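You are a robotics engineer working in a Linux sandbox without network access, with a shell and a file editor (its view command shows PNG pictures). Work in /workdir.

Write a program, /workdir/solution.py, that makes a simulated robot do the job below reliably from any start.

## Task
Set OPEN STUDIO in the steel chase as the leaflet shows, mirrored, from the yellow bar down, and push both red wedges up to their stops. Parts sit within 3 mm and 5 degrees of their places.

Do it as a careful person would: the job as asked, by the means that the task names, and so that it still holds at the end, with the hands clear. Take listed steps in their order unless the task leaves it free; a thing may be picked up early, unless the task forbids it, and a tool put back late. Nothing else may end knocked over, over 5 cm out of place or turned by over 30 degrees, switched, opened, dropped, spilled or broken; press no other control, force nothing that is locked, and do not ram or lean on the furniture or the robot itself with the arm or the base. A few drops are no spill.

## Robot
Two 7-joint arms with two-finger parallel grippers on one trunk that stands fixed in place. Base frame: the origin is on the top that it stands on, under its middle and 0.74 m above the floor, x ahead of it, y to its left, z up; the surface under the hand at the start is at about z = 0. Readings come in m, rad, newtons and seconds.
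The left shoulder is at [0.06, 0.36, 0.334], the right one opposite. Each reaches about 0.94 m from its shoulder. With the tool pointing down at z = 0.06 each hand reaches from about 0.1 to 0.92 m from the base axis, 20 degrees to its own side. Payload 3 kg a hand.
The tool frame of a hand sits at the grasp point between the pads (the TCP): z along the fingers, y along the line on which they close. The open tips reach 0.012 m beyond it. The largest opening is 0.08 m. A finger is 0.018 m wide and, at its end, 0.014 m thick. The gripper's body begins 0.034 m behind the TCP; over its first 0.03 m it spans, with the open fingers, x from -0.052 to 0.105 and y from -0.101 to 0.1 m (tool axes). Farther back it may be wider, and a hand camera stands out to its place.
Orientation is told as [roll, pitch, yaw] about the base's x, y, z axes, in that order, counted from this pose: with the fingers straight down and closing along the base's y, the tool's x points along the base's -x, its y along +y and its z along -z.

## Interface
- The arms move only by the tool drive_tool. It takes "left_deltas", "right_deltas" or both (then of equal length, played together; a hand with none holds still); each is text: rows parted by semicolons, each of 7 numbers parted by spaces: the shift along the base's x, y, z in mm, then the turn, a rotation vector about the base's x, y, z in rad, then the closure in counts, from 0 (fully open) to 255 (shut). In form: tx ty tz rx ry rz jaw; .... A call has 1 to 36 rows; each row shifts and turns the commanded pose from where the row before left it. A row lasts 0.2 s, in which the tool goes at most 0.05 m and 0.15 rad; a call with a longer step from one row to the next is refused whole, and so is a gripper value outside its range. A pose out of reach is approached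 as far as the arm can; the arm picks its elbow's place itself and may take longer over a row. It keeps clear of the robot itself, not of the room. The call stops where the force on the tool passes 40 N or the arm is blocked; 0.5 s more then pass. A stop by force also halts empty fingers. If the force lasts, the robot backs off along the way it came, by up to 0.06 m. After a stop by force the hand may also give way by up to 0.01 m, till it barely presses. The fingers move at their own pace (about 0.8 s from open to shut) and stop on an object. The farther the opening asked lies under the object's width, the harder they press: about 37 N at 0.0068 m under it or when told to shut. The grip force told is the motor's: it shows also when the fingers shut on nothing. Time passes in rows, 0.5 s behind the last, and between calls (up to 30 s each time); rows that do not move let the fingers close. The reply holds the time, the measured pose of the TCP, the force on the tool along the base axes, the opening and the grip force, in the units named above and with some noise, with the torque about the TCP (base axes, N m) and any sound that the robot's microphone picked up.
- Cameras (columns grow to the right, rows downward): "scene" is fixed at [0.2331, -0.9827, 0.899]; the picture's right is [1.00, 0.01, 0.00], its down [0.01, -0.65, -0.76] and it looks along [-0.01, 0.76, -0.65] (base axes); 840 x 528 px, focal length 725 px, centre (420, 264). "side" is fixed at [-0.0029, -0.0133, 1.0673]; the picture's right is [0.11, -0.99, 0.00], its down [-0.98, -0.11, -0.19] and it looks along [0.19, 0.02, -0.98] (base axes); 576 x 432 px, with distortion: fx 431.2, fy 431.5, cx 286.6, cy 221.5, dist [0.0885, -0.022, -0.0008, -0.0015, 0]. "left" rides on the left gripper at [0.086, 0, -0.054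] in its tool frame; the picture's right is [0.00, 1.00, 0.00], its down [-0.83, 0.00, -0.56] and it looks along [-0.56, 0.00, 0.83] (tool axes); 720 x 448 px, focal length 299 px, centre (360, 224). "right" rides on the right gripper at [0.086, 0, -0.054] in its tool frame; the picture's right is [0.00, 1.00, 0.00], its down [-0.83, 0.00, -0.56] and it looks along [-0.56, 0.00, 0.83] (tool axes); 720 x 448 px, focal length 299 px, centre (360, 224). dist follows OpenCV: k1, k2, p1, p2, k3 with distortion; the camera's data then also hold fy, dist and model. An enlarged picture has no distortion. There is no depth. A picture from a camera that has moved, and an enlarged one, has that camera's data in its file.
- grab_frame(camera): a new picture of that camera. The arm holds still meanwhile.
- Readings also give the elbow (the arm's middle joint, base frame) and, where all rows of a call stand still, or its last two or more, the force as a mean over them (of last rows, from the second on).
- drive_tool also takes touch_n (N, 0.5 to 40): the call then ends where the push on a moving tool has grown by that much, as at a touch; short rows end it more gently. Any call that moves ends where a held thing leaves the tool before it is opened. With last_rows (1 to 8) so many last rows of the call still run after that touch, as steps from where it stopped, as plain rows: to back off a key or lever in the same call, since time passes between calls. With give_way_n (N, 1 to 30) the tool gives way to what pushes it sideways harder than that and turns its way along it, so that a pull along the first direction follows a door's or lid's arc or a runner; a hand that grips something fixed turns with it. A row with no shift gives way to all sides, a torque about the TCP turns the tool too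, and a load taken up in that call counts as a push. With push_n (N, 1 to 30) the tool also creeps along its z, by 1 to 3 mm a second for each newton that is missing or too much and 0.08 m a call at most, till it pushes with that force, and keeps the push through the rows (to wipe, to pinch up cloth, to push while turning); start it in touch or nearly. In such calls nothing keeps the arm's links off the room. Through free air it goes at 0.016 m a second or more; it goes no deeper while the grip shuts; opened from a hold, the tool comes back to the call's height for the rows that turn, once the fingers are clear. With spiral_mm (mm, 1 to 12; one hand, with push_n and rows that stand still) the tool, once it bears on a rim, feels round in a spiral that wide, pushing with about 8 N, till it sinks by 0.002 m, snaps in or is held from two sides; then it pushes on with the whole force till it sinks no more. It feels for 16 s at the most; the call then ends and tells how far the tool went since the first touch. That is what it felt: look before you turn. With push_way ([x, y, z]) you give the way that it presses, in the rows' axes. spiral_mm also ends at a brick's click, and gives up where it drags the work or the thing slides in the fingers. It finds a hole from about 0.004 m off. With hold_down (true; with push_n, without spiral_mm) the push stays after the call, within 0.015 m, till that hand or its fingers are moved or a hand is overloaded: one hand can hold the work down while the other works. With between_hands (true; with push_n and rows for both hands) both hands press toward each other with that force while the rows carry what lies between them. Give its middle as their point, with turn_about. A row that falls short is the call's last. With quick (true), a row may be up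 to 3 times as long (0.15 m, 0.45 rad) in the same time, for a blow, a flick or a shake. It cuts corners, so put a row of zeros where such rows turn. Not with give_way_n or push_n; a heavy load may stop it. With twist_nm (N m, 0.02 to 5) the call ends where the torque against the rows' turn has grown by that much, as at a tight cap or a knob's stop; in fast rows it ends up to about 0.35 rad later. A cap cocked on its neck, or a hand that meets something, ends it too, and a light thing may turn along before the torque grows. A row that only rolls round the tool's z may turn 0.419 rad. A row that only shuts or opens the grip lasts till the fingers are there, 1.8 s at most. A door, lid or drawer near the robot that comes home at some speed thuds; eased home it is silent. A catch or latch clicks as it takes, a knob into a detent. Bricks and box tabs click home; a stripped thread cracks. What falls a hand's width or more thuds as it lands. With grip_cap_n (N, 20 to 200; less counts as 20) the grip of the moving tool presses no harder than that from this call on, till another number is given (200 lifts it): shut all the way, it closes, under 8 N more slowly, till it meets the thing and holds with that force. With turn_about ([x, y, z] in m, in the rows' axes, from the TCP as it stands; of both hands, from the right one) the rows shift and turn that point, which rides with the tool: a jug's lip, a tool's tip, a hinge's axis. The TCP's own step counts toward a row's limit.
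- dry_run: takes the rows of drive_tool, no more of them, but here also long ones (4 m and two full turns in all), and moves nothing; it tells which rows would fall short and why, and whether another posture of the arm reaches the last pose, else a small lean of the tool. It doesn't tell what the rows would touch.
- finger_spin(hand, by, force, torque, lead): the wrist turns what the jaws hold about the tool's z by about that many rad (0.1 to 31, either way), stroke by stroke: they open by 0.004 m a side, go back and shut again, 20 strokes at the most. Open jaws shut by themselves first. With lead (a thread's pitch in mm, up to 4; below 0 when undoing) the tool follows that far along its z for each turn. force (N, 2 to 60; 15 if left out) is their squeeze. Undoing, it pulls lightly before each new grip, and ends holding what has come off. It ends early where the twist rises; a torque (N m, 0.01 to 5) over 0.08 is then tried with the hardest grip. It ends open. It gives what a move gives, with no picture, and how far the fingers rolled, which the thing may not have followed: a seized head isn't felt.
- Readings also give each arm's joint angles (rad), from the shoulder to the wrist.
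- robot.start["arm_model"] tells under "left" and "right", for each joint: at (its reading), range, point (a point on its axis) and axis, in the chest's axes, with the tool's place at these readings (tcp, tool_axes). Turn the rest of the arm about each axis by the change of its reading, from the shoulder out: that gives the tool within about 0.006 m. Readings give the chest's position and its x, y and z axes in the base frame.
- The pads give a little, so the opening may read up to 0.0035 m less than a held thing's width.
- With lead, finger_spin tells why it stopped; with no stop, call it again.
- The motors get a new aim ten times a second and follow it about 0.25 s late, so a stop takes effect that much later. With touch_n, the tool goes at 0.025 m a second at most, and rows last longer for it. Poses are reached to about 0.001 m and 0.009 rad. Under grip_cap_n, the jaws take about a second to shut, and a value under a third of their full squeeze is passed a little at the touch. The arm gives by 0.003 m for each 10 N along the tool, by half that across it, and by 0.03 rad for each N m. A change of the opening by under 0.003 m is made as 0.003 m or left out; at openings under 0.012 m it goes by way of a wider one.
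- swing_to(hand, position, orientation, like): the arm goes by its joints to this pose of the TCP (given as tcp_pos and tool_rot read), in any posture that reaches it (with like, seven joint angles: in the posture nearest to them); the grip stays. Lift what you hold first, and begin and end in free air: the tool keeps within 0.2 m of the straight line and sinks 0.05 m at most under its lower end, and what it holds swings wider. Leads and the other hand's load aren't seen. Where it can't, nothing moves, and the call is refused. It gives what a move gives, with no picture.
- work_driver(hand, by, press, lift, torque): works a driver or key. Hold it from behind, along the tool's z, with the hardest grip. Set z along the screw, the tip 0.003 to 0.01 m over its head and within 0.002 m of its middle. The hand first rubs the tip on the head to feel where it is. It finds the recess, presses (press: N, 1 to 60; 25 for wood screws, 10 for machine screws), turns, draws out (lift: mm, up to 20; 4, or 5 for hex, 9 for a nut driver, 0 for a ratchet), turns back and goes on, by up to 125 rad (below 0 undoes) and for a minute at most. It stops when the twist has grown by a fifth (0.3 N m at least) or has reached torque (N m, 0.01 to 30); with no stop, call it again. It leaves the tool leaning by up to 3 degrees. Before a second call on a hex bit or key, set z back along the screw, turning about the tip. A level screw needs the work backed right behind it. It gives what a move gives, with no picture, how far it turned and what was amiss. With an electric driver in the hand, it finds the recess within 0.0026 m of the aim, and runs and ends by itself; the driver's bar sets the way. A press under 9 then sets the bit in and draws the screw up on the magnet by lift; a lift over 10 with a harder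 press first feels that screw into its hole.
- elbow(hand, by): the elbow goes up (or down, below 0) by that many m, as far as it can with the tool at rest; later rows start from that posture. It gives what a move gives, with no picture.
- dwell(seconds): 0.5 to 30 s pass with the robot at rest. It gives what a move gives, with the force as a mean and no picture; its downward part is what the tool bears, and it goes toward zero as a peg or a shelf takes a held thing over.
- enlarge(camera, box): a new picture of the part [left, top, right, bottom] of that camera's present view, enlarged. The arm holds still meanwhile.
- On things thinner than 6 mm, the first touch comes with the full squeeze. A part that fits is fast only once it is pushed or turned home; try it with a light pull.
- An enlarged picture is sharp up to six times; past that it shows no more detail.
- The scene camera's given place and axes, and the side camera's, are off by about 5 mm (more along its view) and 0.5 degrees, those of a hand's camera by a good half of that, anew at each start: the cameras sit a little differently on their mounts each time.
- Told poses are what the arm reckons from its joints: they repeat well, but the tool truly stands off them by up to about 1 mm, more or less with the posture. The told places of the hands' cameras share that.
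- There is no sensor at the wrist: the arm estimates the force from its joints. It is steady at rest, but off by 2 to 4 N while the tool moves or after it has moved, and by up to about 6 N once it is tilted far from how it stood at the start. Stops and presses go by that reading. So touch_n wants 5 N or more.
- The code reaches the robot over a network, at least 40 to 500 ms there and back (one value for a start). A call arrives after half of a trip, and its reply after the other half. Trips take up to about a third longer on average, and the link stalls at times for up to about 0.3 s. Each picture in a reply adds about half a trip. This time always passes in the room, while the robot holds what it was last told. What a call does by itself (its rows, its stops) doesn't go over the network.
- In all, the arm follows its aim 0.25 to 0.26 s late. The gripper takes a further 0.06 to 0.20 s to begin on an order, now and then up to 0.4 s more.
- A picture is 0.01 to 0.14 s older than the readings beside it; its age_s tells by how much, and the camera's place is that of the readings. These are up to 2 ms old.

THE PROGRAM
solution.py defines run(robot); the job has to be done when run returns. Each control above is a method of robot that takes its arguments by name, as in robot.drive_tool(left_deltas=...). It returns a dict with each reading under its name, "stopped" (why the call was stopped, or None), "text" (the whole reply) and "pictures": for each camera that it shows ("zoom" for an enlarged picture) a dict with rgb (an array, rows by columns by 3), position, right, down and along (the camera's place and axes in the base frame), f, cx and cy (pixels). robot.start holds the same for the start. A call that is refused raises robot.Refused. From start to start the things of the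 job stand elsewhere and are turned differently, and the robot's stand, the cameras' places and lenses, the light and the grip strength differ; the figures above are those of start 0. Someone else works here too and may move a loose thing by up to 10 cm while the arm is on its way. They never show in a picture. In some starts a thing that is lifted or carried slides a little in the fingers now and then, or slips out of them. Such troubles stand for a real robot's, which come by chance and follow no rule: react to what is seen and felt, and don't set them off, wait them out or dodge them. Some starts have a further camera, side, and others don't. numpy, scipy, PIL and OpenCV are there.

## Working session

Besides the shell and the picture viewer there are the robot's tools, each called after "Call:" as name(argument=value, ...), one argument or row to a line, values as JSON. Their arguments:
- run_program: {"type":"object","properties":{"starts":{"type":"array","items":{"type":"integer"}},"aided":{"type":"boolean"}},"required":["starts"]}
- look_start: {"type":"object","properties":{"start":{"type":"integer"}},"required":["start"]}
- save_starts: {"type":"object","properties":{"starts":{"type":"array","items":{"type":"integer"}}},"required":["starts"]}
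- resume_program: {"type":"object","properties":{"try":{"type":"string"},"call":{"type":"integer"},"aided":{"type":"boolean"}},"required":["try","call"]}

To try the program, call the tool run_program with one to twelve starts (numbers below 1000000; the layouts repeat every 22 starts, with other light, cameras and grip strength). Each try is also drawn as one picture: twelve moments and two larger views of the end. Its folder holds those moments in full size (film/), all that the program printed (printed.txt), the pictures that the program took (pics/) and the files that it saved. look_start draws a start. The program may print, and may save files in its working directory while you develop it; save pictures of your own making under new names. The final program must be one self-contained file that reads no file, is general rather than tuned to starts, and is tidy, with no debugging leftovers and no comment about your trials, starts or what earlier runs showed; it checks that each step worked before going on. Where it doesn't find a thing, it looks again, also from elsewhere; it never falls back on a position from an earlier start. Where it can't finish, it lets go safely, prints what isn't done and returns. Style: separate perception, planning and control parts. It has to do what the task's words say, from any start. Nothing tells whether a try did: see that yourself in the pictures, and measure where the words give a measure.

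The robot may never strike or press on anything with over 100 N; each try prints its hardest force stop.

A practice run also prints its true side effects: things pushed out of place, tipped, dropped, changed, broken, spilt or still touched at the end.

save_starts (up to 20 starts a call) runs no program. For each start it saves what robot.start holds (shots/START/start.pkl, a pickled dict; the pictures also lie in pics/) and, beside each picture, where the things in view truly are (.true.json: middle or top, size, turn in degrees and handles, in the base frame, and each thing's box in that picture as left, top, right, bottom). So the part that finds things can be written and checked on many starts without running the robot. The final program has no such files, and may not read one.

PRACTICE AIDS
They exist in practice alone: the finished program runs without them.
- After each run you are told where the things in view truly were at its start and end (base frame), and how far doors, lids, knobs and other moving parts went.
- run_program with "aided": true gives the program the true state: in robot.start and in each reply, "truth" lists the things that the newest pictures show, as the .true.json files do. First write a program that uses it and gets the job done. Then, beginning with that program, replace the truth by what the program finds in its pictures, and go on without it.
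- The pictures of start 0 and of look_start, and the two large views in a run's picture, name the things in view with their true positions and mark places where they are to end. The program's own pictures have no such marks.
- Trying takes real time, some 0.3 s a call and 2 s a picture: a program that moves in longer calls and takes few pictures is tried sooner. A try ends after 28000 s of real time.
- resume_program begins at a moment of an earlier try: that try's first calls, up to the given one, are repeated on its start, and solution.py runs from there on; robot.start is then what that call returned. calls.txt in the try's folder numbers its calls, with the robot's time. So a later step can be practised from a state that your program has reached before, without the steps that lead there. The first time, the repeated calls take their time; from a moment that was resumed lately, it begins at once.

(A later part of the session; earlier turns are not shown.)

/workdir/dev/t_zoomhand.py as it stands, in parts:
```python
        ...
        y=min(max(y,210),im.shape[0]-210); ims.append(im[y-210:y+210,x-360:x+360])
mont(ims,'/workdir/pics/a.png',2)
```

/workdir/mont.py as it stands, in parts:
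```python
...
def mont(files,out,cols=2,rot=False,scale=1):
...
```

Call:
run_program(
  starts=[100,101,102,103,104,105,106,107,108,109],
  aided=false,
)

```text
start 100: the program ran to its end; ended at 1290 s after 644 calls; force stops 0; side effects: none; picture: runs/022_start100/film.png
truly, at the start (base frame, m): spacing block middle [0.362, -0.04, 0.021], turned 53.0 degrees; letter o sort middle [0.472, 0.336, 0.02], turned 25.0 degrees; letter p sort middle [0.456, 0.422, 0.024], turned 71.0 degrees; letter e sort middle [0.159, 0.227, 0.018], turned 64.0 degrees; letter n sort middle [0.386, 0.415, 0.024], turned 149.0 degrees; spacing block middle [0.429, 0.129, 0.021], turned -90.0 degrees; letter s sort middle [0.432, 0.068, 0.024], turned -65.0 degrees; letter t sort middle [0.223, 0.365, 0.024], turned 71.0 degrees; letter u sort middle [0.441, 0.197, 0.024], turned 59.0 degrees; letter d sort middle [0.397, 0.3, 0.024], turned -4.0 degrees; letter i sort middle [0.135, 0.502, 0.012], turned -109.0 degrees; letter o sort middle [0.307, 0.419, 0.024], turned -87.0 degrees; reglet strip middle [0.139, -0.018, 0.008], turned -89.0 degrees; stepped foot stick middle [0.445, -0.182, 0.019], turned 2.0 degrees; quoin wedge middle [0.455, -0.08, 0.023], turned 63.0 degrees; quoin wedge middle [0.314, -0.198, 0.023], turned -47.0 degrees
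truly, at the end (base frame, m): spacing block middle [0.346, 0.091, 0.025], turned 90.0 degrees; letter o sort middle [0.346, 0.118, 0.028], turned -90.0 degrees; letter p sort middle [0.346, 0.146, 0.028], turned -90.0 degrees; letter e sort middle [0.346, 0.171, 0.028], turned -90.0 degrees; letter n sort middle [0.346, 0.199, 0.028], turned 90.0 degrees; spacing block middle [0.346, 0.227, 0.025], turned -90.0 degrees; letter s sort middle [0.286, 0.094, 0.028], turned -90.0 degrees; letter t sort middle [0.286, 0.122, 0.028], turned -90.0 degrees; letter u sort middle [0.286, 0.15, 0.028], turned -90.0 degrees; letter d sort middle [0.286, 0.179, 0.028], turned -90.0 degrees; letter i sort middle [0.286, 0.2, 0.028], turned 90.0 degrees; letter o sort middle [0.286, 0.222, 0.028], turned -90.0 degrees; reglet strip middle [0.316, 0.16, 0.024], turned -90.0 degrees; stepped foot stick middle [0.248, 0.159, 0.023], turned -90.0 degrees; quoin wedge middle [0.233, 0.113, 0.027], turned -90.0 degrees; quoin wedge middle [0.233, 0.191, 0.027], turned -90.0 degrees
Trouble: the left hand was stopped: stopped (left hand): the held thing left the tool; trying again.
Trouble: the left hand was stopped: stopped in row 3 (left hand): the force on the tool changed by as much as was asked; trying again.
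Trouble: the left hand was stopped: stopped (left hand): the held thing left the tool; trying again.
Trouble: the right hand was stopped: stopped in row 5 (right hand): the held thing left the tool; trying again.
OPEN STUDIO is set and both wedges are at their stops.

start 101: the program ran to its end; ended at 938 s after 508 calls; force stops 0; side effects: none; picture: runs/022_start101/film.png
truly, at the start (base frame, m): spacing block middle [0.273, -0.094, 0.021], turned -155.0 degrees; letter o sort middle [0.321, 0.251, 0.024], turned -90.0 degrees; letter p sort middle [0.31, 0.327, 0.024], turned -64.0 degrees; letter e sort middle [0.134, 0.126, 0.012], turned -2.0 degrees; letter n sort middle [0.458, 0.327, 0.024], turned 133.0 degrees; spacing block middle [0.475, -0.146, 0.016], turned -139.0 degrees; letter s sort middle [0.429, 0.114, 0.024], turned -153.0 degrees; letter t sort middle [0.222, 0.244, 0.024], turned -160.0 degrees; letter u sort middle [0.424, -0.03, 0.024], turned 177.0 degrees; letter d sort middle [0.441, 0.253, 0.024], turned 5.0 degrees; letter i sort middle [0.135, 0.005, 0.012], turned -79.0 degrees; letter o sort middle [0.306, 0.416, 0.024], turned -44.0 degrees; reglet strip middle [0.162, -0.126, 0.018], turned -25.0 degrees; stepped foot stick middle [0.314, -0.298, 0.019], turned 5.0 degrees; quoin wedge middle [0.402, -0.218, 0.023], turned 23.0 degrees; quoin wedge middle [0.283, -0.216, 0.023], turned -100.0 degrees
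truly, at the end (base frame, m): spacing block middle [0.346, -0.009, 0.025], turned -90.0 degrees; letter o sort middle [0.346, 0.018, 0.028], turned -90.0 degrees; letter p sort middle [0.346, 0.046, 0.028], turned -90.0 degrees; letter e sort middle [0.346, 0.071, 0.028], turned -90.0 degrees; letter n sort middle [0.346, 0.099, 0.028], turned 90.0 degrees; spacing block middle [0.346, 0.127, 0.025], turned 90.0 degrees; letter s sort middle [0.286, -0.006, 0.028], turned -90.0 degrees; letter t sort middle [0.286, 0.022, 0.028], turned -90.0 degrees; letter u sort middle [0.286, 0.05, 0.028], turned -90.0 degrees; letter d sort middle [0.286, 0.079, 0.028], turned -90.0 degrees; letter i sort middle [0.286, 0.1, 0.028], turned 90.0 degrees; letter o sort middle [0.286, 0.122, 0.028], turned 90.0 degrees; reglet strip middle [0.316, 0.059, 0.024], turned 90.0 degrees; stepped foot stick middle [0.248, 0.059, 0.023], turned -90.0 degrees; quoin wedge middle [0.234, 0.091, 0.027], turned -90.0 degrees; quoin wedge middle [0.233, 0.013, 0.027], turned -90.0 degrees
Trouble: the left hand was stopped: stopped (left hand): the held thing left the tool; trying again.
OPEN STUDIO is set and both wedges are at their stops.

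start 102: the program ran to its end; ended at 917 s after 542 calls; force stops 0; side effects: none; picture: runs/022_start102/film.png
truly, at the start (base frame, m): spacing block middle [0.365, -0.256, 0.021], turned 80.0 degrees; letter o sort middle [0.356, 0.136, 0.024], turned 121.0 degrees; letter p sort middle [0.48, 0.229, 0.018], turned -43.0 degrees; letter e sort middle [0.128, 0.045, 0.012], turned 60.0 degrees; letter n sort middle [0.284, 0.342, 0.018], turned 149.0 degrees; spacing block middle [0.487, -0.182, 0.011], turned 13.0 degrees; letter s sort middle [0.473, -0.009, 0.02], turned 34.0 degrees; letter t sort middle [0.141, 0.248, 0.012], turned 58.0 degrees; letter u sort middle [0.429, 0.097, 0.024], turned -16.0 degrees; letter d sort middle [0.433, -0.121, 0.024], turned -48.0 degrees; letter i sort middle [0.215, 0.317, 0.024], turned -54.0 degrees; letter o sort middle [0.379, 0.214, 0.024], turned -9.0 degrees; reglet strip middle [0.152, -0.174, 0.017], turned -7.0 degrees; stepped foot stick middle [0.268, -0.373, 0.019], turned 102.0 degrees; quoin wedge middle [0.381, -0.363, 0.023], turned -95.0 degrees; quoin wedge middle [0.476, -0.387, 0.011], turned 112.0 degrees
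truly, at the end (base frame, m): spacing block middle [0.346, -0.108, 0.025], turned 90.0 degrees; letter o sort middle [0.346, -0.082, 0.028], turned 90.0 degrees; letter p sort middle [0.346, -0.053, 0.028], turned -90.0 degrees; letter e sort middle [0.346, -0.028, 0.028], turned -90.0 degrees; letter n sort middle [0.346, 0.0, 0.028], turned -90.0 degrees; spacing block middle [0.346, 0.027, 0.025], turned -90.0 degrees; letter s sort middle [0.286, -0.105, 0.028], turned -90.0 degrees; letter t sort middle [0.286, -0.078, 0.028], turned -90.0 degrees; letter u sort middle [0.286, -0.05, 0.028], turned -90.0 degrees; letter d sort middle [0.286, -0.02, 0.028], turned -90.0 degrees; letter i sort middle [0.286, 0.001, 0.028], turned 90.0 degrees; letter o sort middle [0.286, 0.022, 0.028], turned -90.0 degrees; reglet strip middle [0.316, -0.04, 0.024], turned 90.0 degrees; stepped foot stick middle [0.248, -0.041, 0.023], turned -90.0 degrees; quoin wedge middle [0.234, -0.086, 0.027], turned -90.0 degrees; quoin wedge middle [0.234, -0.008, 0.027], turned -90.0 degrees
Trouble: the O wasn't gripped as planned; trying again.
Trouble: the left hand was stopped: stopped in row 5 (left hand): the held thing left the tool; trying again.
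OPEN STUDIO is set and both wedges are at their stops.

start 103: the program ran to its end; ended at 862 s after 513 calls; force stops 0; side effects: none; picture: runs/022_start103/film.png
truly, at the start (base frame, m): spacing block middle [0.359, -0.209, 0.021], turned 7.0 degrees; letter o sort middle [0.294, 0.226, 0.024], turned 164.0 degrees; letter p sort middle [0.48, 0.316, 0.018], turned -42.0 degrees; letter e sort middle [0.16, 0.141, 0.018], turned 142.0 degrees; letter n sort middle [0.383, 0.261, 0.024], turned 127.0 degrees; spacing block middle [0.454, 0.086, 0.021], turned -127.0 degrees; letter s sort middle [0.42, -0.018, 0.024], turned -177.0 degrees; letter t sort middle [0.214, 0.339, 0.024], turned 1.0 degrees; letter u sort middle [0.383, 0.144, 0.024], turned 13.0 degrees; letter d sort middle [0.452, 0.158, 0.024], turned -30.0 degrees; letter i sort middle [0.158, 0.053, 0.012], turned 180.0 degrees; letter o sort middle [0.379, 0.391, 0.018], turned 22.0 degrees; reglet strip middle [0.135, -0.15, 0.015], turned -130.0 degrees; stepped foot stick middle [0.449, -0.338, 0.019], turned 39.0 degrees; quoin wedge middle [0.418, -0.236, 0.023], turned -44.0 degrees; quoin wedge middle [0.327, -0.346, 0.023], turned 106.0 degrees
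truly, at the end (base frame, m): spacing block middle [0.346, -0.059, 0.025], turned -90.0 degrees; letter o sort middle [0.346, -0.032, 0.028], turned 90.0 degrees; letter p sort middle [0.346, -0.003, 0.028], turned -90.0 degrees; letter e sort middle [0.346, 0.022, 0.028], turned -90.0 degrees; letter n sort middle [0.346, 0.05, 0.028], turned 90.0 degrees; spacing block middle [0.346, 0.077, 0.025], turned 90.0 degrees; letter s sort middle [0.286, -0.055, 0.028], turned 90.0 degrees; letter t sort middle [0.286, -0.028, 0.028], turned -90.0 degrees; letter u sort middle [0.286, 0.0, 0.028], turned -90.0 degrees; letter d sort middle [0.286, 0.03, 0.028], turned -90.0 degrees; letter i sort middle [0.286, 0.051, 0.028], turned 90.0 degrees; letter o sort middle [0.286, 0.072, 0.028], turned -90.0 degrees; reglet strip middle [0.316, 0.01, 0.024], turned -90.0 degrees; stepped foot stick middle [0.248, 0.009, 0.023], turned -90.0 degrees; quoin wedge middle [0.233, -0.037, 0.027], turned -90.0 degrees; quoin wedge middle [0.233, 0.041, 0.027], turned -90.0 degrees
Trouble: the D isn't where it was; trying again.
OPEN STUDIO is set and both wedges are at their stops.

start 104: the program ran to its end; ended at 837 s after 535 calls; force stops 0; side effects: none; picture: runs/022_start104/film.png
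truly, at the start (base frame, m): spacing block middle [0.33, -0.048, 0.021], turned -117.0 degrees; letter o sort middle [0.307, 0.358, 0.024], turned -91.0 degrees; letter p sort middle [0.467, 0.452, 0.021], turned -50.0 degrees; letter e sort middle [0.115, 0.177, 0.012], turned -88.0 degrees; letter n sort middle [0.307, 0.48, 0.024], turned -92.0 degrees; spacing block middle [0.471, 0.014, 0.017], turned -137.0 degrees; letter s sort middle [0.336, 0.294, 0.024], turned 38.0 degrees; letter t sort middle [0.142, 0.488, 0.012], turned -13.0 degrees; letter u sort middle [0.493, 0.073, 0.015], turned -4.0 degrees; letter d sort middle [0.437, 0.374, 0.024], turned 123.0 degrees; letter i sort middle [0.183, 0.297, 0.024], turned 6.0 degrees; letter o sort middle [0.355, 0.415, 0.024], turned -14.0 degrees; reglet strip middle [0.186, -0.109, 0.02], turned -53.0 degrees; stepped foot stick middle [0.272, -0.08, 0.019], turned -90.0 degrees; quoin wedge middle [0.338, -0.178, 0.023], turned 139.0 degrees; quoin wedge middle [0.411, -0.172, 0.023], turned 136.0 degrees
truly, at the end (base frame, m): spacing block middle [0.346, 0.092, 0.025], turned -90.0 degrees; letter o sort middle [0.286, 0.223, 0.028], turned -90.0 degrees; letter p sort middle [0.346, 0.147, 0.028], turned -90.0 degrees; letter e sort middle [0.346, 0.172, 0.028], turned -90.0 degrees; letter n sort middle [0.346, 0.2, 0.028], turned 90.0 degrees; spacing block middle [0.346, 0.227, 0.025], turned 90.0 degrees; letter s sort middle [0.286, 0.095, 0.028], turned 90.0 degrees; letter t sort middle [0.286, 0.122, 0.028], turned -90.0 degrees; letter u sort middle [0.286, 0.15, 0.028], turned -90.0 degrees; letter d sort middle [0.286, 0.18, 0.028], turned -90.0 degrees; letter i sort middle [0.286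, 0.201, 0.028], turned -90.0 degrees; letter o sort middle [0.346, 0.118, 0.028], turned -90.0 degrees; reglet strip middle [0.316, 0.16, 0.024], turned -90.0 degrees; stepped foot stick middle [0.248, 0.159, 0.023], turned -90.0 degrees; quoin wedge middle [0.234, 0.192, 0.027], turned -90.0 degrees; quoin wedge middle [0.234, 0.113, 0.027], turned -90.0 degrees
OPEN STUDIO is set and both wedges are at their stops.

start 105: the program ran to its end; ended at 961 s after 534 calls; force stops 0; side effects: none; picture: runs/022_start105/film.png
truly, at the start (base frame, m): spacing block middle [0.477, -0.061, 0.016], turned 96.0 degrees; letter o sort middle [0.307, 0.258, 0.024], turned -91.0 degrees; letter p sort middle [0.482, 0.355, 0.013], turned -173.0 degrees; letter e sort middle [0.17, 0.262, 0.02], turned 40.0 degrees; letter n sort middle [0.373, 0.313, 0.024], turned -155.0 degrees; spacing block middle [0.345, -0.145, 0.021], turned -153.0 degrees; letter s sort middle [0.372, 0.19, 0.024], turned -81.0 degrees; letter t sort middle [0.218, 0.413, 0.024], turned 90.0 degrees; letter u sort middle [0.473, 0.044, 0.019], turned -27.0 degrees; letter d sort middle [0.445, 0.269, 0.024], turned 7.0 degrees; letter i sort middle [0.142, 0.192, 0.012], turned 39.0 degrees; letter o sort middle [0.295, 0.428, 0.021], turned 162.0 degrees; reglet strip middle [0.156, -0.159, 0.017], turned 36.0 degrees; stepped foot stick middle [0.301, -0.275, 0.019], turned 83.0 degrees; quoin wedge middle [0.412, -0.296, 0.023], turned -175.0 degrees; quoin wedge middle [0.427, -0.172, 0.023], turned 51.0 degrees
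truly, at the end (base frame, m): spacing block middle [0.346, 0.127, 0.025], turned -90.0 degrees; letter o sort middle [0.346, 0.018, 0.028], turned -90.0 degrees; letter p sort middle [0.346, 0.046, 0.028], turned -90.0 degrees; letter e sort middle [0.346, 0.071, 0.028], turned -90.0 degrees; letter n sort middle [0.346, 0.099, 0.028], turned -90.0 degrees; spacing block middle [0.346, -0.009, 0.025], turned -90.0 degrees; letter s sort middle [0.286, -0.006, 0.028], turned -90.0 degrees; letter t sort middle [0.286, 0.022, 0.028], turned -90.0 degrees; letter u sort middle [0.286, 0.05, 0.028], turned -90.0 degrees; letter d sort middle [0.286, 0.079, 0.028], turned -90.0 degrees; letter i sort middle [0.286, 0.1, 0.028], turned 90.0 degrees; letter o sort middle [0.286, 0.122, 0.028], turned 90.0 degrees; reglet strip middle [0.316, 0.059, 0.024], turned 90.0 degrees; stepped foot stick middle [0.248, 0.059, 0.023], turned -90.0 degrees; quoin wedge middle [0.234, 0.092, 0.027], turned -90.0 degrees; quoin wedge middle [0.234, 0.013, 0.027], turned -90.0 degrees
OPEN STUDIO is set and both wedges are at their stops.

start 106: the program ran to its end; ended at 1281 s after 692 calls; force stops 0; side effects: none; picture: runs/022_start106/film.png
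truly, at the start (base frame, m): spacing block middle [0.304, 0.027, 0.021], turned -91.0 degrees; letter o sort middle [0.283, 0.296, 0.024], turned 3.0 degrees; letter p sort middle [0.469, 0.434, 0.021], turned -140.0 degrees; letter e sort middle [0.152, 0.207, 0.017], turned -127.0 degrees; letter n sort middle [0.295, 0.537, 0.019], turned 37.0 degrees; spacing block middle [0.344, 0.326, 0.021], turned -180.0 degrees; letter s sort middle [0.486, 0.184, 0.014], turned 57.0 degrees; letter t sort middle [0.151, 0.521, 0.014], turned -64.0 degrees; letter u sort middle [0.429, 0.053, 0.024], turned -102.0 degrees; letter d sort middle [0.473, 0.309, 0.02], turned -144.0 degrees; letter i sort middle [0.128, 0.445, 0.012], turned -83.0 degrees; letter o sort middle [0.357, 0.41, 0.024], turned -120.0 degrees; reglet strip middle [0.137, -0.115, 0.005], turned 115.0 degrees; stepped foot stick middle [0.272, -0.08, 0.019], turned -90.0 degrees; quoin wedge middle [0.329, -0.077, 0.023], turned -19.0 degrees; quoin wedge middle [0.456, -0.211, 0.019], turned 115.0 degrees
truly, at the end (base frame, m): spacing block middle [0.346, 0.091, 0.025], turned -90.0 degrees; letter o sort middle [0.286, 0.222, 0.028], turned -90.0 degrees; letter p sort middle [0.346, 0.146, 0.028], turned -90.0 degrees; letter e sort middle [0.346, 0.171, 0.028], turned -90.0 degrees; letter n sort middle [0.346, 0.199, 0.028], turned -90.0 degrees; spacing block middle [0.346, 0.227, 0.025], turned 90.0 degrees; letter s sort middle [0.286, 0.094, 0.028], turned -90.0 degrees; letter t sort middle [0.286, 0.122, 0.028], turned -90.0 degrees; letter u sort middle [0.286, 0.15, 0.028], turned -90.0 degrees; letter d sort middle [0.286, 0.179, 0.028], turned -90.0 degrees; letter i sort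 middle [0.286, 0.2, 0.028], turned -90.0 degrees; letter o sort middle [0.346, 0.118, 0.028], turned 90.0 degrees; reglet strip middle [0.316, 0.159, 0.024], turned 90.0 degrees; stepped foot stick middle [0.248, 0.159, 0.023], turned -90.0 degrees; quoin wedge middle [0.234, 0.191, 0.027], turned -90.0 degrees; quoin wedge middle [0.234, 0.113, 0.027], turned -90.0 degrees
OPEN STUDIO is set and both wedges are at their stops.

start 107: the program ran to its end; ended at 905 s after 503 calls; force stops 0; side effects: none; picture: runs/022_start107/film.png
truly, at the start (base frame, m): spacing block middle [0.439, -0.102, 0.021], turned 84.0 degrees; letter o sort middle [0.318, 0.129, 0.024], turned -121.0 degrees; letter p sort middle [0.457, 0.198, 0.024], turned -135.0 degrees; letter e sort middle [0.125, 0.05, 0.012], turned 67.0 degrees; letter n sort middle [0.353, 0.337, 0.017], turned 85.0 degrees; spacing block middle [0.467, -0.146, 0.018], turned 69.0 degrees; letter s sort middle [0.4, -0.211, 0.024], turned -27.0 degrees; letter t sort middle [0.191, 0.293, 0.024], turned -128.0 degrees; letter u sort middle [0.428, -0.048, 0.024], turned -99.0 degrees; letter d sort middle [0.451, 0.082, 0.024], turned 86.0 degrees; letter i sort middle [0.126, -0.088, 0.012], turned 153.0 degrees; letter o sort middle [0.307, 0.219, 0.024], turned -87.0 degrees; reglet strip middle [0.192, -0.166, 0.02], turned 177.0 degrees; stepped foot stick middle [0.264, -0.401, 0.019], turned -7.0 degrees; quoin wedge middle [0.289, -0.29, 0.023], turned -57.0 degrees; quoin wedge middle [0.455, -0.413, 0.018], turned -70.0 degrees
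truly, at the end (base frame, m): spacing block middle [0.346, -0.108, 0.025], turned 90.0 degrees; letter o sort middle [0.346, -0.082, 0.028], turned -90.0 degrees; letter p sort middle [0.346, -0.053, 0.028], turned -90.0 degrees; letter e sort middle [0.346, -0.028, 0.028], turned -90.0 degrees; letter n sort middle [0.346, 0.0, 0.028], turned -90.0 degrees; spacing block middle [0.346, 0.027, 0.025], turned 90.0 degrees; letter s sort middle [0.286, -0.105, 0.028], turned -90.0 degrees; letter t sort middle [0.286, -0.078, 0.028], turned -90.0 degrees; letter u sort middle [0.286, -0.05, 0.028], turned -90.0 degrees; letter d sort middle [0.286, -0.02, 0.028], turned -90.0 degrees; letter i sort middle [0.286, 0.001, 0.028], turned -90.0 degrees; letter o sort middle [0.286, 0.022, 0.028], turned -90.0 degrees; reglet strip middle [0.316, -0.041, 0.024], turned -90.0 degrees; stepped foot stick middle [0.248, -0.041, 0.023], turned -90.0 degrees; quoin wedge middle [0.233, -0.087, 0.027], turned -90.0 degrees; quoin wedge middle [0.233, -0.008, 0.027], turned -90.0 degrees
OPEN STUDIO is set and both wedges are at their stops.

start 108: the program ran to its end; ended at 1117 s after 579 calls; force stops 0; side effects: none; picture: runs/022_start108/film.png
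truly, at the start (base frame, m): spacing block middle [0.321, -0.029, 0.021], turned 18.0 degrees; letter o sort middle [0.248, 0.298, 0.024], turned -84.0 degrees; letter p sort middle [0.301, 0.542, 0.018], turned 145.0 degrees; letter e sort middle [0.161, 0.214, 0.019], turned 61.0 degrees; letter n sort middle [0.431, 0.414, 0.024], turned 5.0 degrees; spacing block middle [0.392, -0.062, 0.021], turned 168.0 degrees; letter s sort middle [0.47, 0.309, 0.021], turned 66.0 degrees; letter t sort middle [0.119, 0.457, 0.012], turned -122.0 degrees; letter u sort middle [0.371, 0.301, 0.024], turned -97.0 degrees; letter d sort middle [0.47, 0.202, 0.021], turned -66.0 degrees; letter i sort middle [0.14, 0.113, 0.012], turned -160.0 degrees; letter o sort middle [0.364, 0.406, 0.024], turned -111.0 degrees; reglet strip middle [0.157, -0.064, 0.017], turned 158.0 degrees; stepped foot stick middle [0.272, -0.08, 0.019], turned -90.0 degrees; quoin wedge middle [0.306, -0.208, 0.02], turned -116.0 degrees; quoin wedge middle [0.405, -0.181, 0.023], turned 70.0 degrees
truly, at the end (base frame, m): spacing block middle [0.346, 0.226, 0.025], turned 90.0 degrees; letter o sort middle [0.346, 0.118, 0.028], turned 90.0 degrees; letter p sort middle [0.346, 0.146, 0.028], turned -90.0 degrees; letter e sort middle [0.346, 0.171, 0.028], turned -90.0 degrees; letter n sort middle [0.346, 0.199, 0.028], turned -90.0 degrees; spacing block middle [0.346, 0.091, 0.025], turned -90.0 degrees; letter s sort middle [0.286, 0.094, 0.028], turned 90.0 degrees; letter t sort middle [0.286, 0.122, 0.028], turned -90.0 degrees; letter u sort middle [0.286, 0.15, 0.028], turned -90.0 degrees; letter d sort middle [0.286, 0.179, 0.028], turned -90.0 degrees; letter i sort middle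 [0.286, 0.2, 0.028], turned -90.0 degrees; letter o sort middle [0.286, 0.222, 0.028], turned -90.0 degrees; reglet strip middle [0.316, 0.16, 0.024], turned 90.0 degrees; stepped foot stick middle [0.248, 0.159, 0.023], turned -90.0 degrees; quoin wedge middle [0.234, 0.191, 0.027], turned -90.0 degrees; quoin wedge middle [0.234, 0.113, 0.027], turned -90.0 degrees
Trouble: the right hand was stopped: stopped in row 5 (right hand): the held thing left the tool; trying again.
Trouble: the right hand was stopped: stopped in row 5 (right hand): the held thing left the tool; trying again.
OPEN STUDIO is set and both wedges are at their stops.

start 109: the program ran to its end; ended at 1733 s after 931 calls; force stops 0; side effects: none; picture: runs/022_start109/film.png
truly, at the start (base frame, m): spacing block middle [0.318, -0.005, 0.021], turned 0.0 degrees; letter o sort middle [0.489, 0.251, 0.016], turned 176.0 degrees; letter p sort middle [0.441, 0.433, 0.024], turned 2.0 degrees; letter e sort middle [0.154, 0.519, 0.017], turned 85.0 degrees; letter n sort middle [0.271, 0.498, 0.024], turned -57.0 degrees; spacing block middle [0.451, 0.069, 0.021], turned 68.0 degrees; letter s sort middle [0.453, 0.118, 0.024], turned 91.0 degrees; letter t sort middle [0.135, 0.231, 0.012], turned 82.0 degrees; letter u sort middle [0.259, 0.292, 0.024], turned -69.0 degrees; letter d sort middle [0.388, 0.319, 0.024], turned 83.0 degrees; letter i sort middle [0.13, 0.45, 0.012], turned 15.0 degrees; letter o sort middle [0.307, 0.419, 0.024], turned -87.0 degrees; reglet strip middle [0.138, 0.023, 0.008], turned -92.0 degrees; stepped foot stick middle [0.297, -0.192, 0.019], turned 86.0 degrees; quoin wedge middle [0.486, -0.156, 0.012], turned -64.0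 degrees; quoin wedge middle [0.271, -0.07, 0.023], turned -44.0 degrees
truly, at the end (base frame, m): spacing block middle [0.346, 0.092, 0.025], turned -90.0 degrees; letter o sort middle [0.346, 0.118, 0.028], turned 90.0 degrees; letter p sort middle [0.346, 0.147, 0.028], turned -90.0 degrees; letter e sort middle [0.346, 0.172, 0.028], turned -90.0 degrees; letter n sort middle [0.346, 0.2, 0.028], turned -90.0 degrees; spacing block middle [0.346, 0.227, 0.025], turned -90.0 degrees; letter s sort middle [0.286, 0.095, 0.028], turned 90.0 degrees; letter t sort middle [0.286, 0.122, 0.028], turned -90.0 degrees; letter u sort middle [0.286, 0.15, 0.028], turned -90.0 degrees; letter d sort middle [0.286, 0.18, 0.028], turned -90.0 degrees; letter i sort middle [0.286, 0.201, 0.028], turned 90.0 degrees; letter o sort middle [0.286, 0.222, 0.028], turned -90.0 degrees; reglet strip middle [0.316, 0.16, 0.024], turned -90.0 degrees; stepped foot stick middle [0.248, 0.159, 0.023], turned -90.0 degrees; quoin wedge middle [0.281, 0.019, 0.024], turned 0.0 degrees; quoin wedge middle [0.233, 0.113, 0.027], turned -90.0 degrees
Giving up: the work doesn't get on.
Not in place: wedge.
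```

View /workdir/runs/022_start109/film.png

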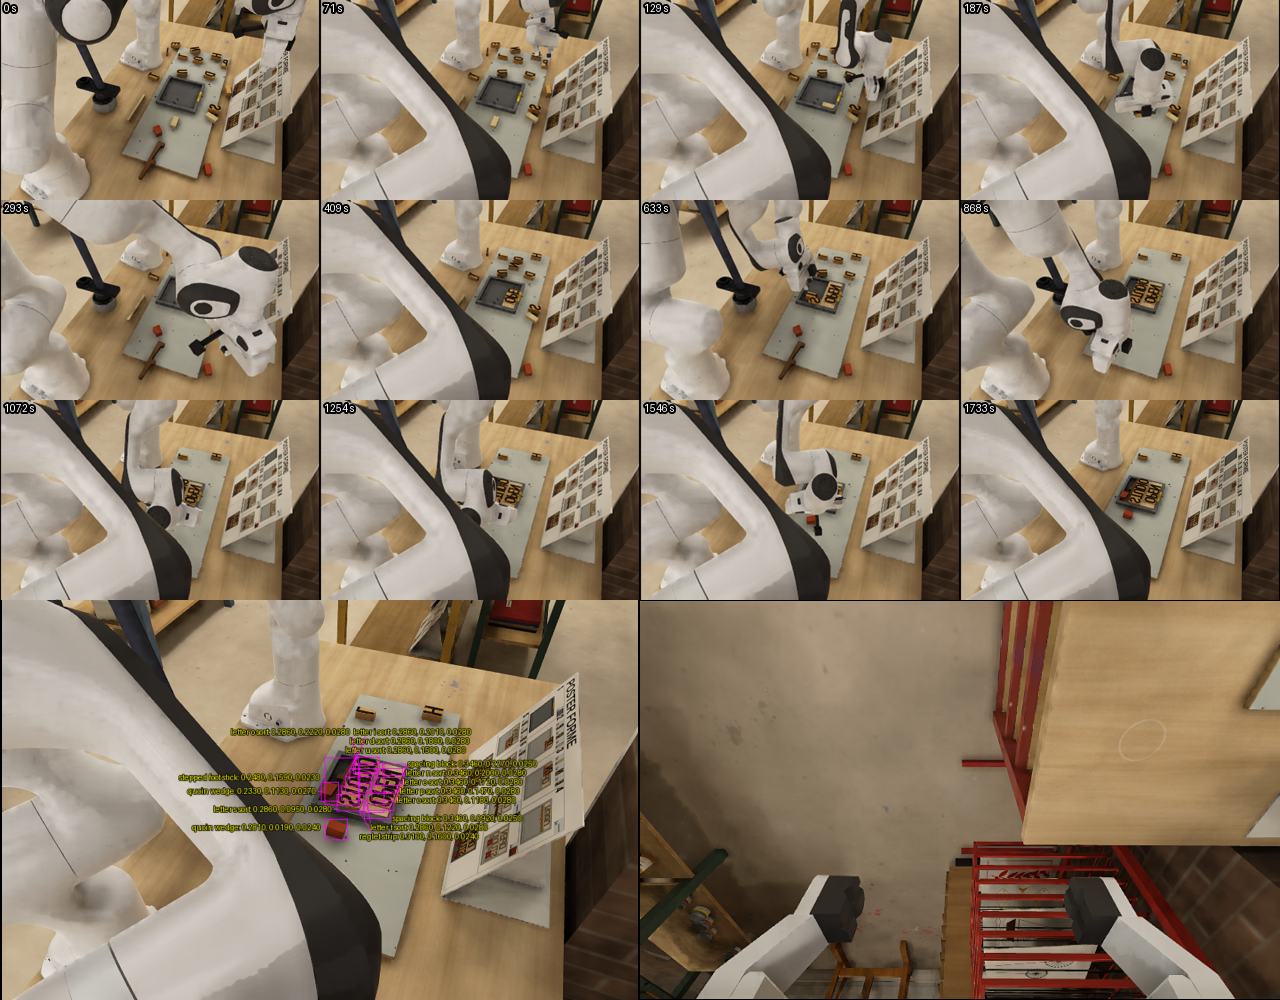

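```bash
cd /workdir; ls runs/022_start109 runs/022_start109/film; ls runs/022_start109/pics | wc -l; ls runs/022_start109/pics | tail -8; wc -l runs/022_start109/calls.txt; tail -n 60 runs/022_start109/calls.txt | cut -c1-150
```

```text
runs/022_start109:
calls.txt
film
film.png
pics
printed.txt
solution.py

runs/022_start109/film:
00_0s.png
01_71s.png
02_129s.png
03_187s.png
04_293s.png
05_409s.png
06_633s.png
07_868s.png
08_1072s.png
09_1254s.png
10_1546s.png
11_1733s.png
402
975_zoom.json
975_zoom.png
978_zoom.json
978_zoom.png
986_zoom.json
986_zoom.png
991_zoom.json
991_zoom.png
929 runs/022_start109/calls.txt
870 1605.9 s enlarge
871 1607.5 s drive_tool
872 1611.2 s drive_tool
873 1612.8 s drive_tool
874 1614.4 s drive_tool
875 1614.5 s enlarge
876 1620.0 s drive_tool
877 1621.4 s drive_tool
878 1621.5 s enlarge
879 1623.0 s drive_tool
880 1624.1 s drive_tool
881 1626.9 s drive_tool
882 1628.6 s drive_tool
883 1630.3 s drive_tool
884 1635.6 s swing_to
885 1635.7 s enlarge
886 1636.8 s drive_tool
887 1640.7 s drive_tool
888 1641.7 s drive_tool
889 1643.5 s drive_tool
890 1643.7 s enlarge
891 1650.2 s swing_to
892 1654.8 s swing_to
893 1654.9 s enlarge
894 1659.7 s swing_to
895 1659.8 s enlarge
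896 1666.9 s swing_to
897 1667.0 s enlarge
898 1674.1 s swing_to
899 1677.7 s swing_to
900 1679.0 s drive_tool
901 1679.1 s enlarge
902 1680.5 s drive_tool
903 1681.6 s drive_tool
904 1684.4 s drive_tool
905 1685.6 s drive_tool
906 1687.3 s drive_tool
907 1692.5 s swing_to
908 1692.6 s enlarge
909 1693.8 s drive_tool
910 1697.6 s drive_tool
911 1698.6 s drive_tool
912 1700.5 s drive_tool
913 1700.6 s enlarge
914 1705.7 s drive_tool
915 1707.1 s drive_tool
916 1707.2 s enlarge
917 1708.8 s drive_tool
918 1709.8 s drive_tool
919 1712.6 s drive_tool
920 1713.8 s drive_tool
921 1715.7 s drive_tool
922 1721.0 s swing_to
923 1721.1 s enlarge
924 1722.2 s drive_tool
925 1726.0 s drive_tool
926 1727.1 s drive_tool
927 1728.9 s drive_tool
928 1729.0 s enlarge
929 1733.0 s swing_to
```

```bash
cd /workdir && cat mont.py; ls runs/022_start109/pics | grep png | sort -n | tail -130 | tr '\n' ' '; cat runs/022_start109/pics/991_zoom.json | head -40
```

```text
import sys,cv2,numpy as np
def mont(files,out,cols=2,rot=False,scale=1):
    ims=[cv2.imread(f) if isinstance(f,str) else f for f in files]
    if rot: ims=[i[::-1,::-1] for i in ims]
    if scale!=1: ims=[cv2.resize(i,None,fx=scale,fy=scale,interpolation=cv2.INTER_AREA) for i in ims]
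    h=max(i.shape[0] for i in ims); w=max(i.shape[1] for i in ims)
    rows=(len(ims)+cols-1)//cols
    M=np.zeros((rows*h,cols*w,3),np.uint8)
    for k,i in enumerate(ims): M[k//cols*h:k//cols*h+i.shape[0],k%cols*w:k%cols*w+i.shape[1]]=i
    cv2.imwrite(out,M)
if __name__=='__main__':
    mont(sys.argv[5:],sys.argv[1],int(sys.argv[2]),sys.argv[3]=='1',float(sys.argv[4]))
349_zoom.png 357_zoom.png 360_zoom.png 367_zoom.png 372_zoom.png 376_zoom.png 383_zoom.png 389_zoom.png 392_zoom.png 400_zoom.png 403_zoom.png 411_zoom.png 418_zoom.png 421_zoom.png 428_zoom.png 431_zoom.png 438_zoom.png 445_zoom.png 448_zoom.png 455_zoom.png 458_zoom.png 466_zoom.png 472_zoom.png 475_zoom.png 482_zoom.png 487_zoom.png 495_zoom.png 500_zoom.png 505_zoom.png 514_zoom.png 520_zoom.png 523_zoom.png 530_zoom.png 534_zoom.png 543_zoom.png 550_zoom.png 553_zoom.png 560_zoom.png 563_zoom.png 571_zoom.png 577_zoom.png 580_zoom.png 587_zoom.png 592_zoom.png 595_zoom.png 603_zoom.png 606_zoom.png 608_zoom.png 610_zoom.png 612_zoom.png 617_zoom.png 621_zoom.png 627_zoom.png 629_zoom.png 633_zoom.png 640_zoom.png 646_zoom.png 649_zoom.png 656_zoom.png 661_zoom.png 665_zoom.png 668_zoom.png 676_zoom.png 681_zoom.png 684_zoom.png 691_zoom.png 696_zoom.png 699_zoom.png 702_zoom.png 706_zoom.png 713_zoom.png 718_zoom.png 721_zoom.png 728_zoom.png 734_zoom.png 737_zoom.png 741_zoom.png 748_zoom.png 753_zoom.png 756_zoom.png 764_zoom.png 769_zoom.png 772_zoom.png 774_zoom.png 778_zoom.png 785_zoom.png 790_zoom.png 793_zoom.png 801_zoom.png 806_zoom.png 809_zoom.png 811_zoom.png 815_zoom.png 822_zoom.png 827_zoom.png 831_zoom.png 838_zoom.png 843_zoom.png 846_zoom.png 848_zoom.png 852_zoom.png 859_zoom.png 864_zoom.png 868_zoom.png 875_zoom.png 880_zoom.png 883_zoom.png 885_zoom.png 889_zoom.png 896_zoom.png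 901_zoom.png 905_zoom.png 912_zoom.png 917_zoom.png 920_zoom.png 924_zoom.png 931_zoom.png 936_zoom.png 939_zoom.png 947_zoom.png 952_zoom.png 955_zoom.png 957_zoom.png 959_zoom.png 963_zoom.png 970_zoom.png 975_zoom.png 978_zoom.png 986_zoom.png 991_zoom.png {"position": [0.281, 0.0208, 0.203], "right": [1.0, 0.0015, 0.0001], "down": [0.0015, -0.9446, -0.3283], "along": [-0.0004, 0.3283, -0.9446], "f": 298.9, "cx": 360.0, "cy": 224.0, "age_s": 0.015}
```

```bash
cd /workdir && python3 - <<'E'
import cv2,json,numpy as np
from mont import mont
ids=[633,640,646,649,656,661,665,668,676,681,684,691,696,699,702,706,713,718,978,986,991,952,955,957]
ims=[]
for i in ids:
    im=cv2.imread(f'runs/022_start109/pics/{i}_zoom.png'); h,w=im.shape[:2]
    c=im[int(h*.25):int(h*.85),int(w*.3):int(w*.7)]
    c=cv2.resize(c,(260,240)); cv2.putText(c,str(i),(3,18),0,0.6,(255,255,255),2); ims.append(c)
mont(ims,'pics/a.png',6)
E
```

```text
(no output)
```

View /workdir/pics/a.png

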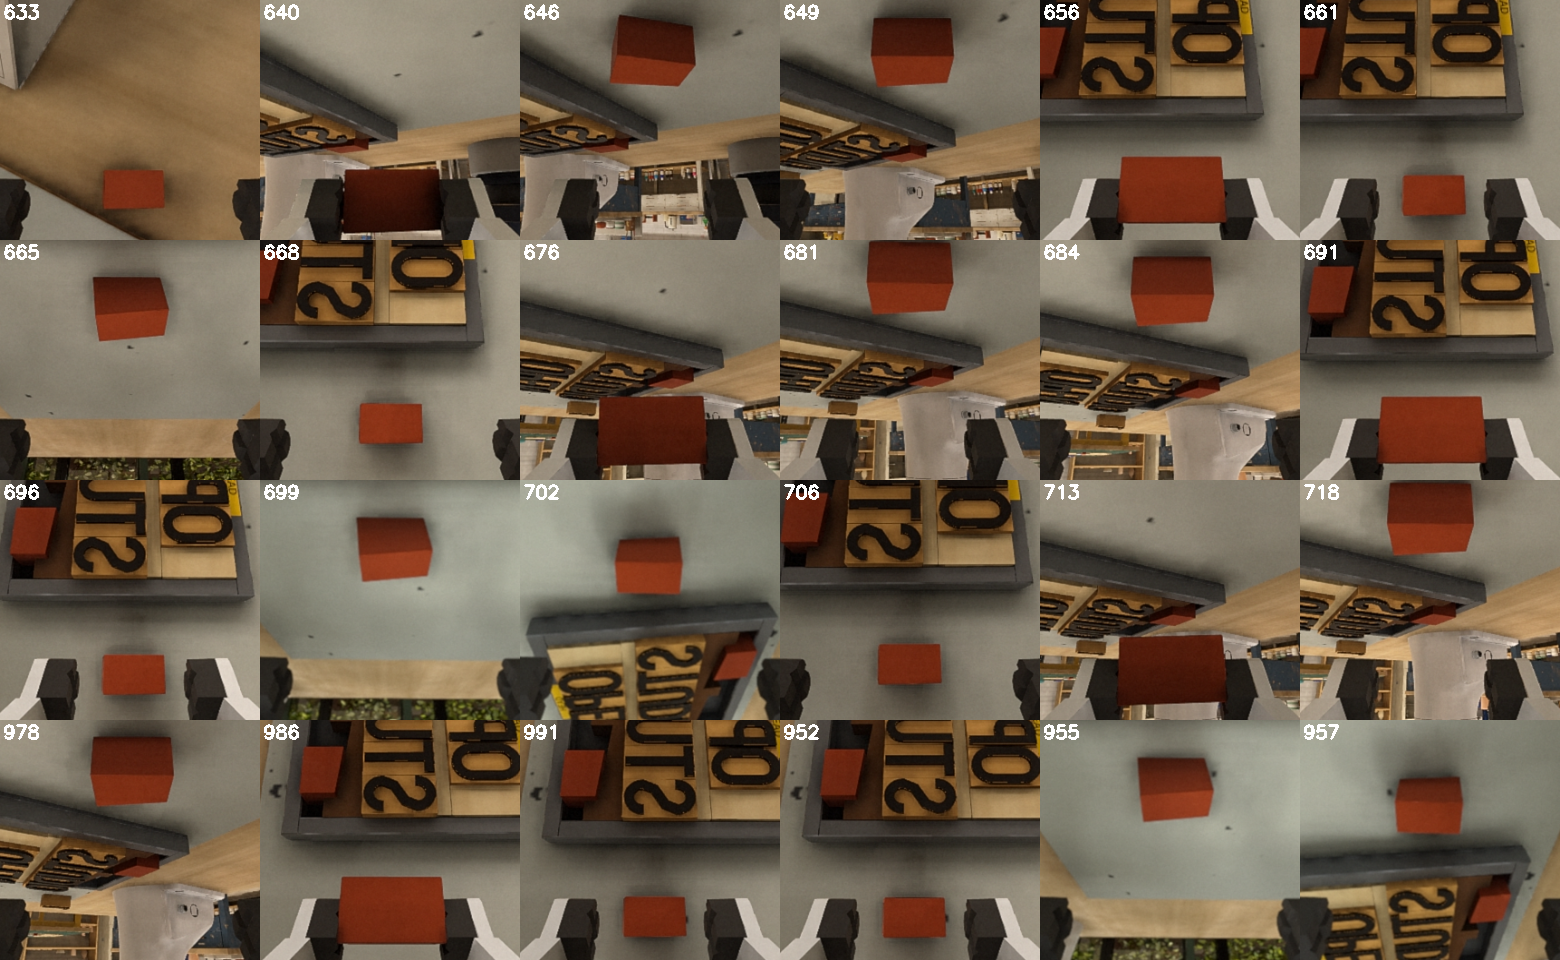

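```bash
cd /workdir && grep -n "levelled\|lean(\|FACES\|long_turns\|steady_faces" src/*.py | cut -c1-190; cat dev/mod.py; ls runs/022_start109/pics | grep png | sort -n | head -16 | tr '\n' ' '; cat dev/t_refit.py
```

```text
src/c3_parts.py:91:def lean(poses):
src/c3_parts.py:96:def levelled(frame):
src/c3_parts.py:102:def long_turns(kind):
src/c3_parts.py:113:FACES = ROLLS + [rot(X, math.pi / 2), rot(X, -math.pi / 2)]
src/c3_parts.py:203:        return total * (1 - 0.1 * lean(poses))
src/c3_parts.py:229:        faces = [face for face in FACES if abs(face[2]) @ kind.size < 60 * MM]
src/c3_parts.py:250:        level = Thing(kind, self.terrain.lower(kind, levelled(rough)[None])[0])
src/c3_parts.py:263:            poses = np.array([rough @ turned for rough in roughs for turned in long_turns(kind)])
src/f_grasps.py:108:    return round(1 - max((levelled(frame) @ symmetry)[2, 2] for symmetry in kind.symmetries))
src/f_grasps.py:111:def steady_faces(kind):
src/f_grasps.py:113:    return [pose(rotation=face) for face in FACES if abs(face[2]) @ kind.size < 2.3 * (abs(face[:2]) @ kind.size).min()]
src/g_moves.py:142:        for face in sorted(steady_faces(load.kind), key=lambda face: flips_needed(load.kind, face)):
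src/g_moves.py:160:        faces = [face for face in steady_faces(part.kind) if flips_needed(part.kind, face) < flips]
src/g_moves.py:205:                part.pose = Terrain([self.bench.slab]).lower(part.kind, levelled(move.place)[None])[0]
src/g_moves.py:222:            return self.farsighted(self.relaying(part, grasps, [levelled(pose(rotation=part.pose[:3, :3]))], 1 + 2.5 * detours), slot)
src/i_job.py:241:            part.pose = levelled(part.pose)
import glob,os,sys,types
ROOT='/workdir'
def source(upto='z'):
    return '\n'.join(open(f).read() for f in sorted(glob.glob(ROOT+'/src/*.py')) if os.path.basename(f)[0]<=upto)
for f in sorted(glob.glob(ROOT+'/src/*.py')):
    exec(compile(open(f).read(),f,'exec'),globals())
000_left.png 000_right.png 000_scene.png 000_side.png 002_zoom.png 003_zoom.png 005_zoom.png 006_zoom.png 009_zoom.png 010_zoom.png 012_zoom.png 013_zoom.png 017_zoom.png 020_zoom.png 024_zoom.png 026_zoom.png import sys; sys.path.insert(0,'/workdir/dev')
from replay import *
import re
def one(run):
    R=load(run); out=[]; lines=open(f'/workdir/runs/{run}/trace.txt').read().split('\n'); n=0
    for a,b in zip(lines,lines[1:]):
        m=re.search(r'c(\d+)\s+PICK (.*?) \[(.*?)\]',a)
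        if not m: continue
        i=min(p for p in pics(R) if p>=int(m[1])); c=at(R,i); v=view(R,i,c)
        part=min(c.bench.parts,key=lambda p:math.dist(p.middle,np.array(m[3].split(),float)/1000)); n+=1
        S=Search([v],c.bench,[part.kind],part); same=S.polished(part.kind,part.pose)
        rivals=S.rival_readings(same.thing) if not same.beyond_doubt else []
        rivals+=S.identify(part.kind.colour,part.middle[:2]) if same.edges<0.65 else []
        best=likeliest([r for r in rivals if not alike(r.thing,same.thing) or math.dist(r.thing.middle,same.thing.middle)>0.003])
        if best and best.merit>same.merit-0.05 or same.edges<0.65 or same.fill<0.3:
            T=R['rec'][i][2].get('truth'); T=T['things'] if isinstance(T,dict) else T
            def f(r):
                if not r: return ''
                t=min(T,key=lambda t:math.dist(t['centre'],r.thing.middle)) if T else None
                return f"m{r.merit:.2f} e{r.edges:.2f} f{r.fill:.2f} l{r.legibility:.2f} t{math.acos(r.thing.pose[2,2].clip(-1,1))/DEG:.0f}"+(f"/{t['tilt']} d{math.dist(t['centre'],r.thing.middle)*1000:.0f}" if t else '')
            out.append(f"{run[:3]}/{run[9:]} c{i} {part.kind.name[:3]}{'*'*part.inspected} SAME {f(same)} RIVAL {f(best)}")
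    return '\n'.join(out)
import multiprocessing as mp
with mp.Pool(2) as p:
    for r in p.imap(one,sys.argv[1:]):
        if r: print(r,flush=True)
```

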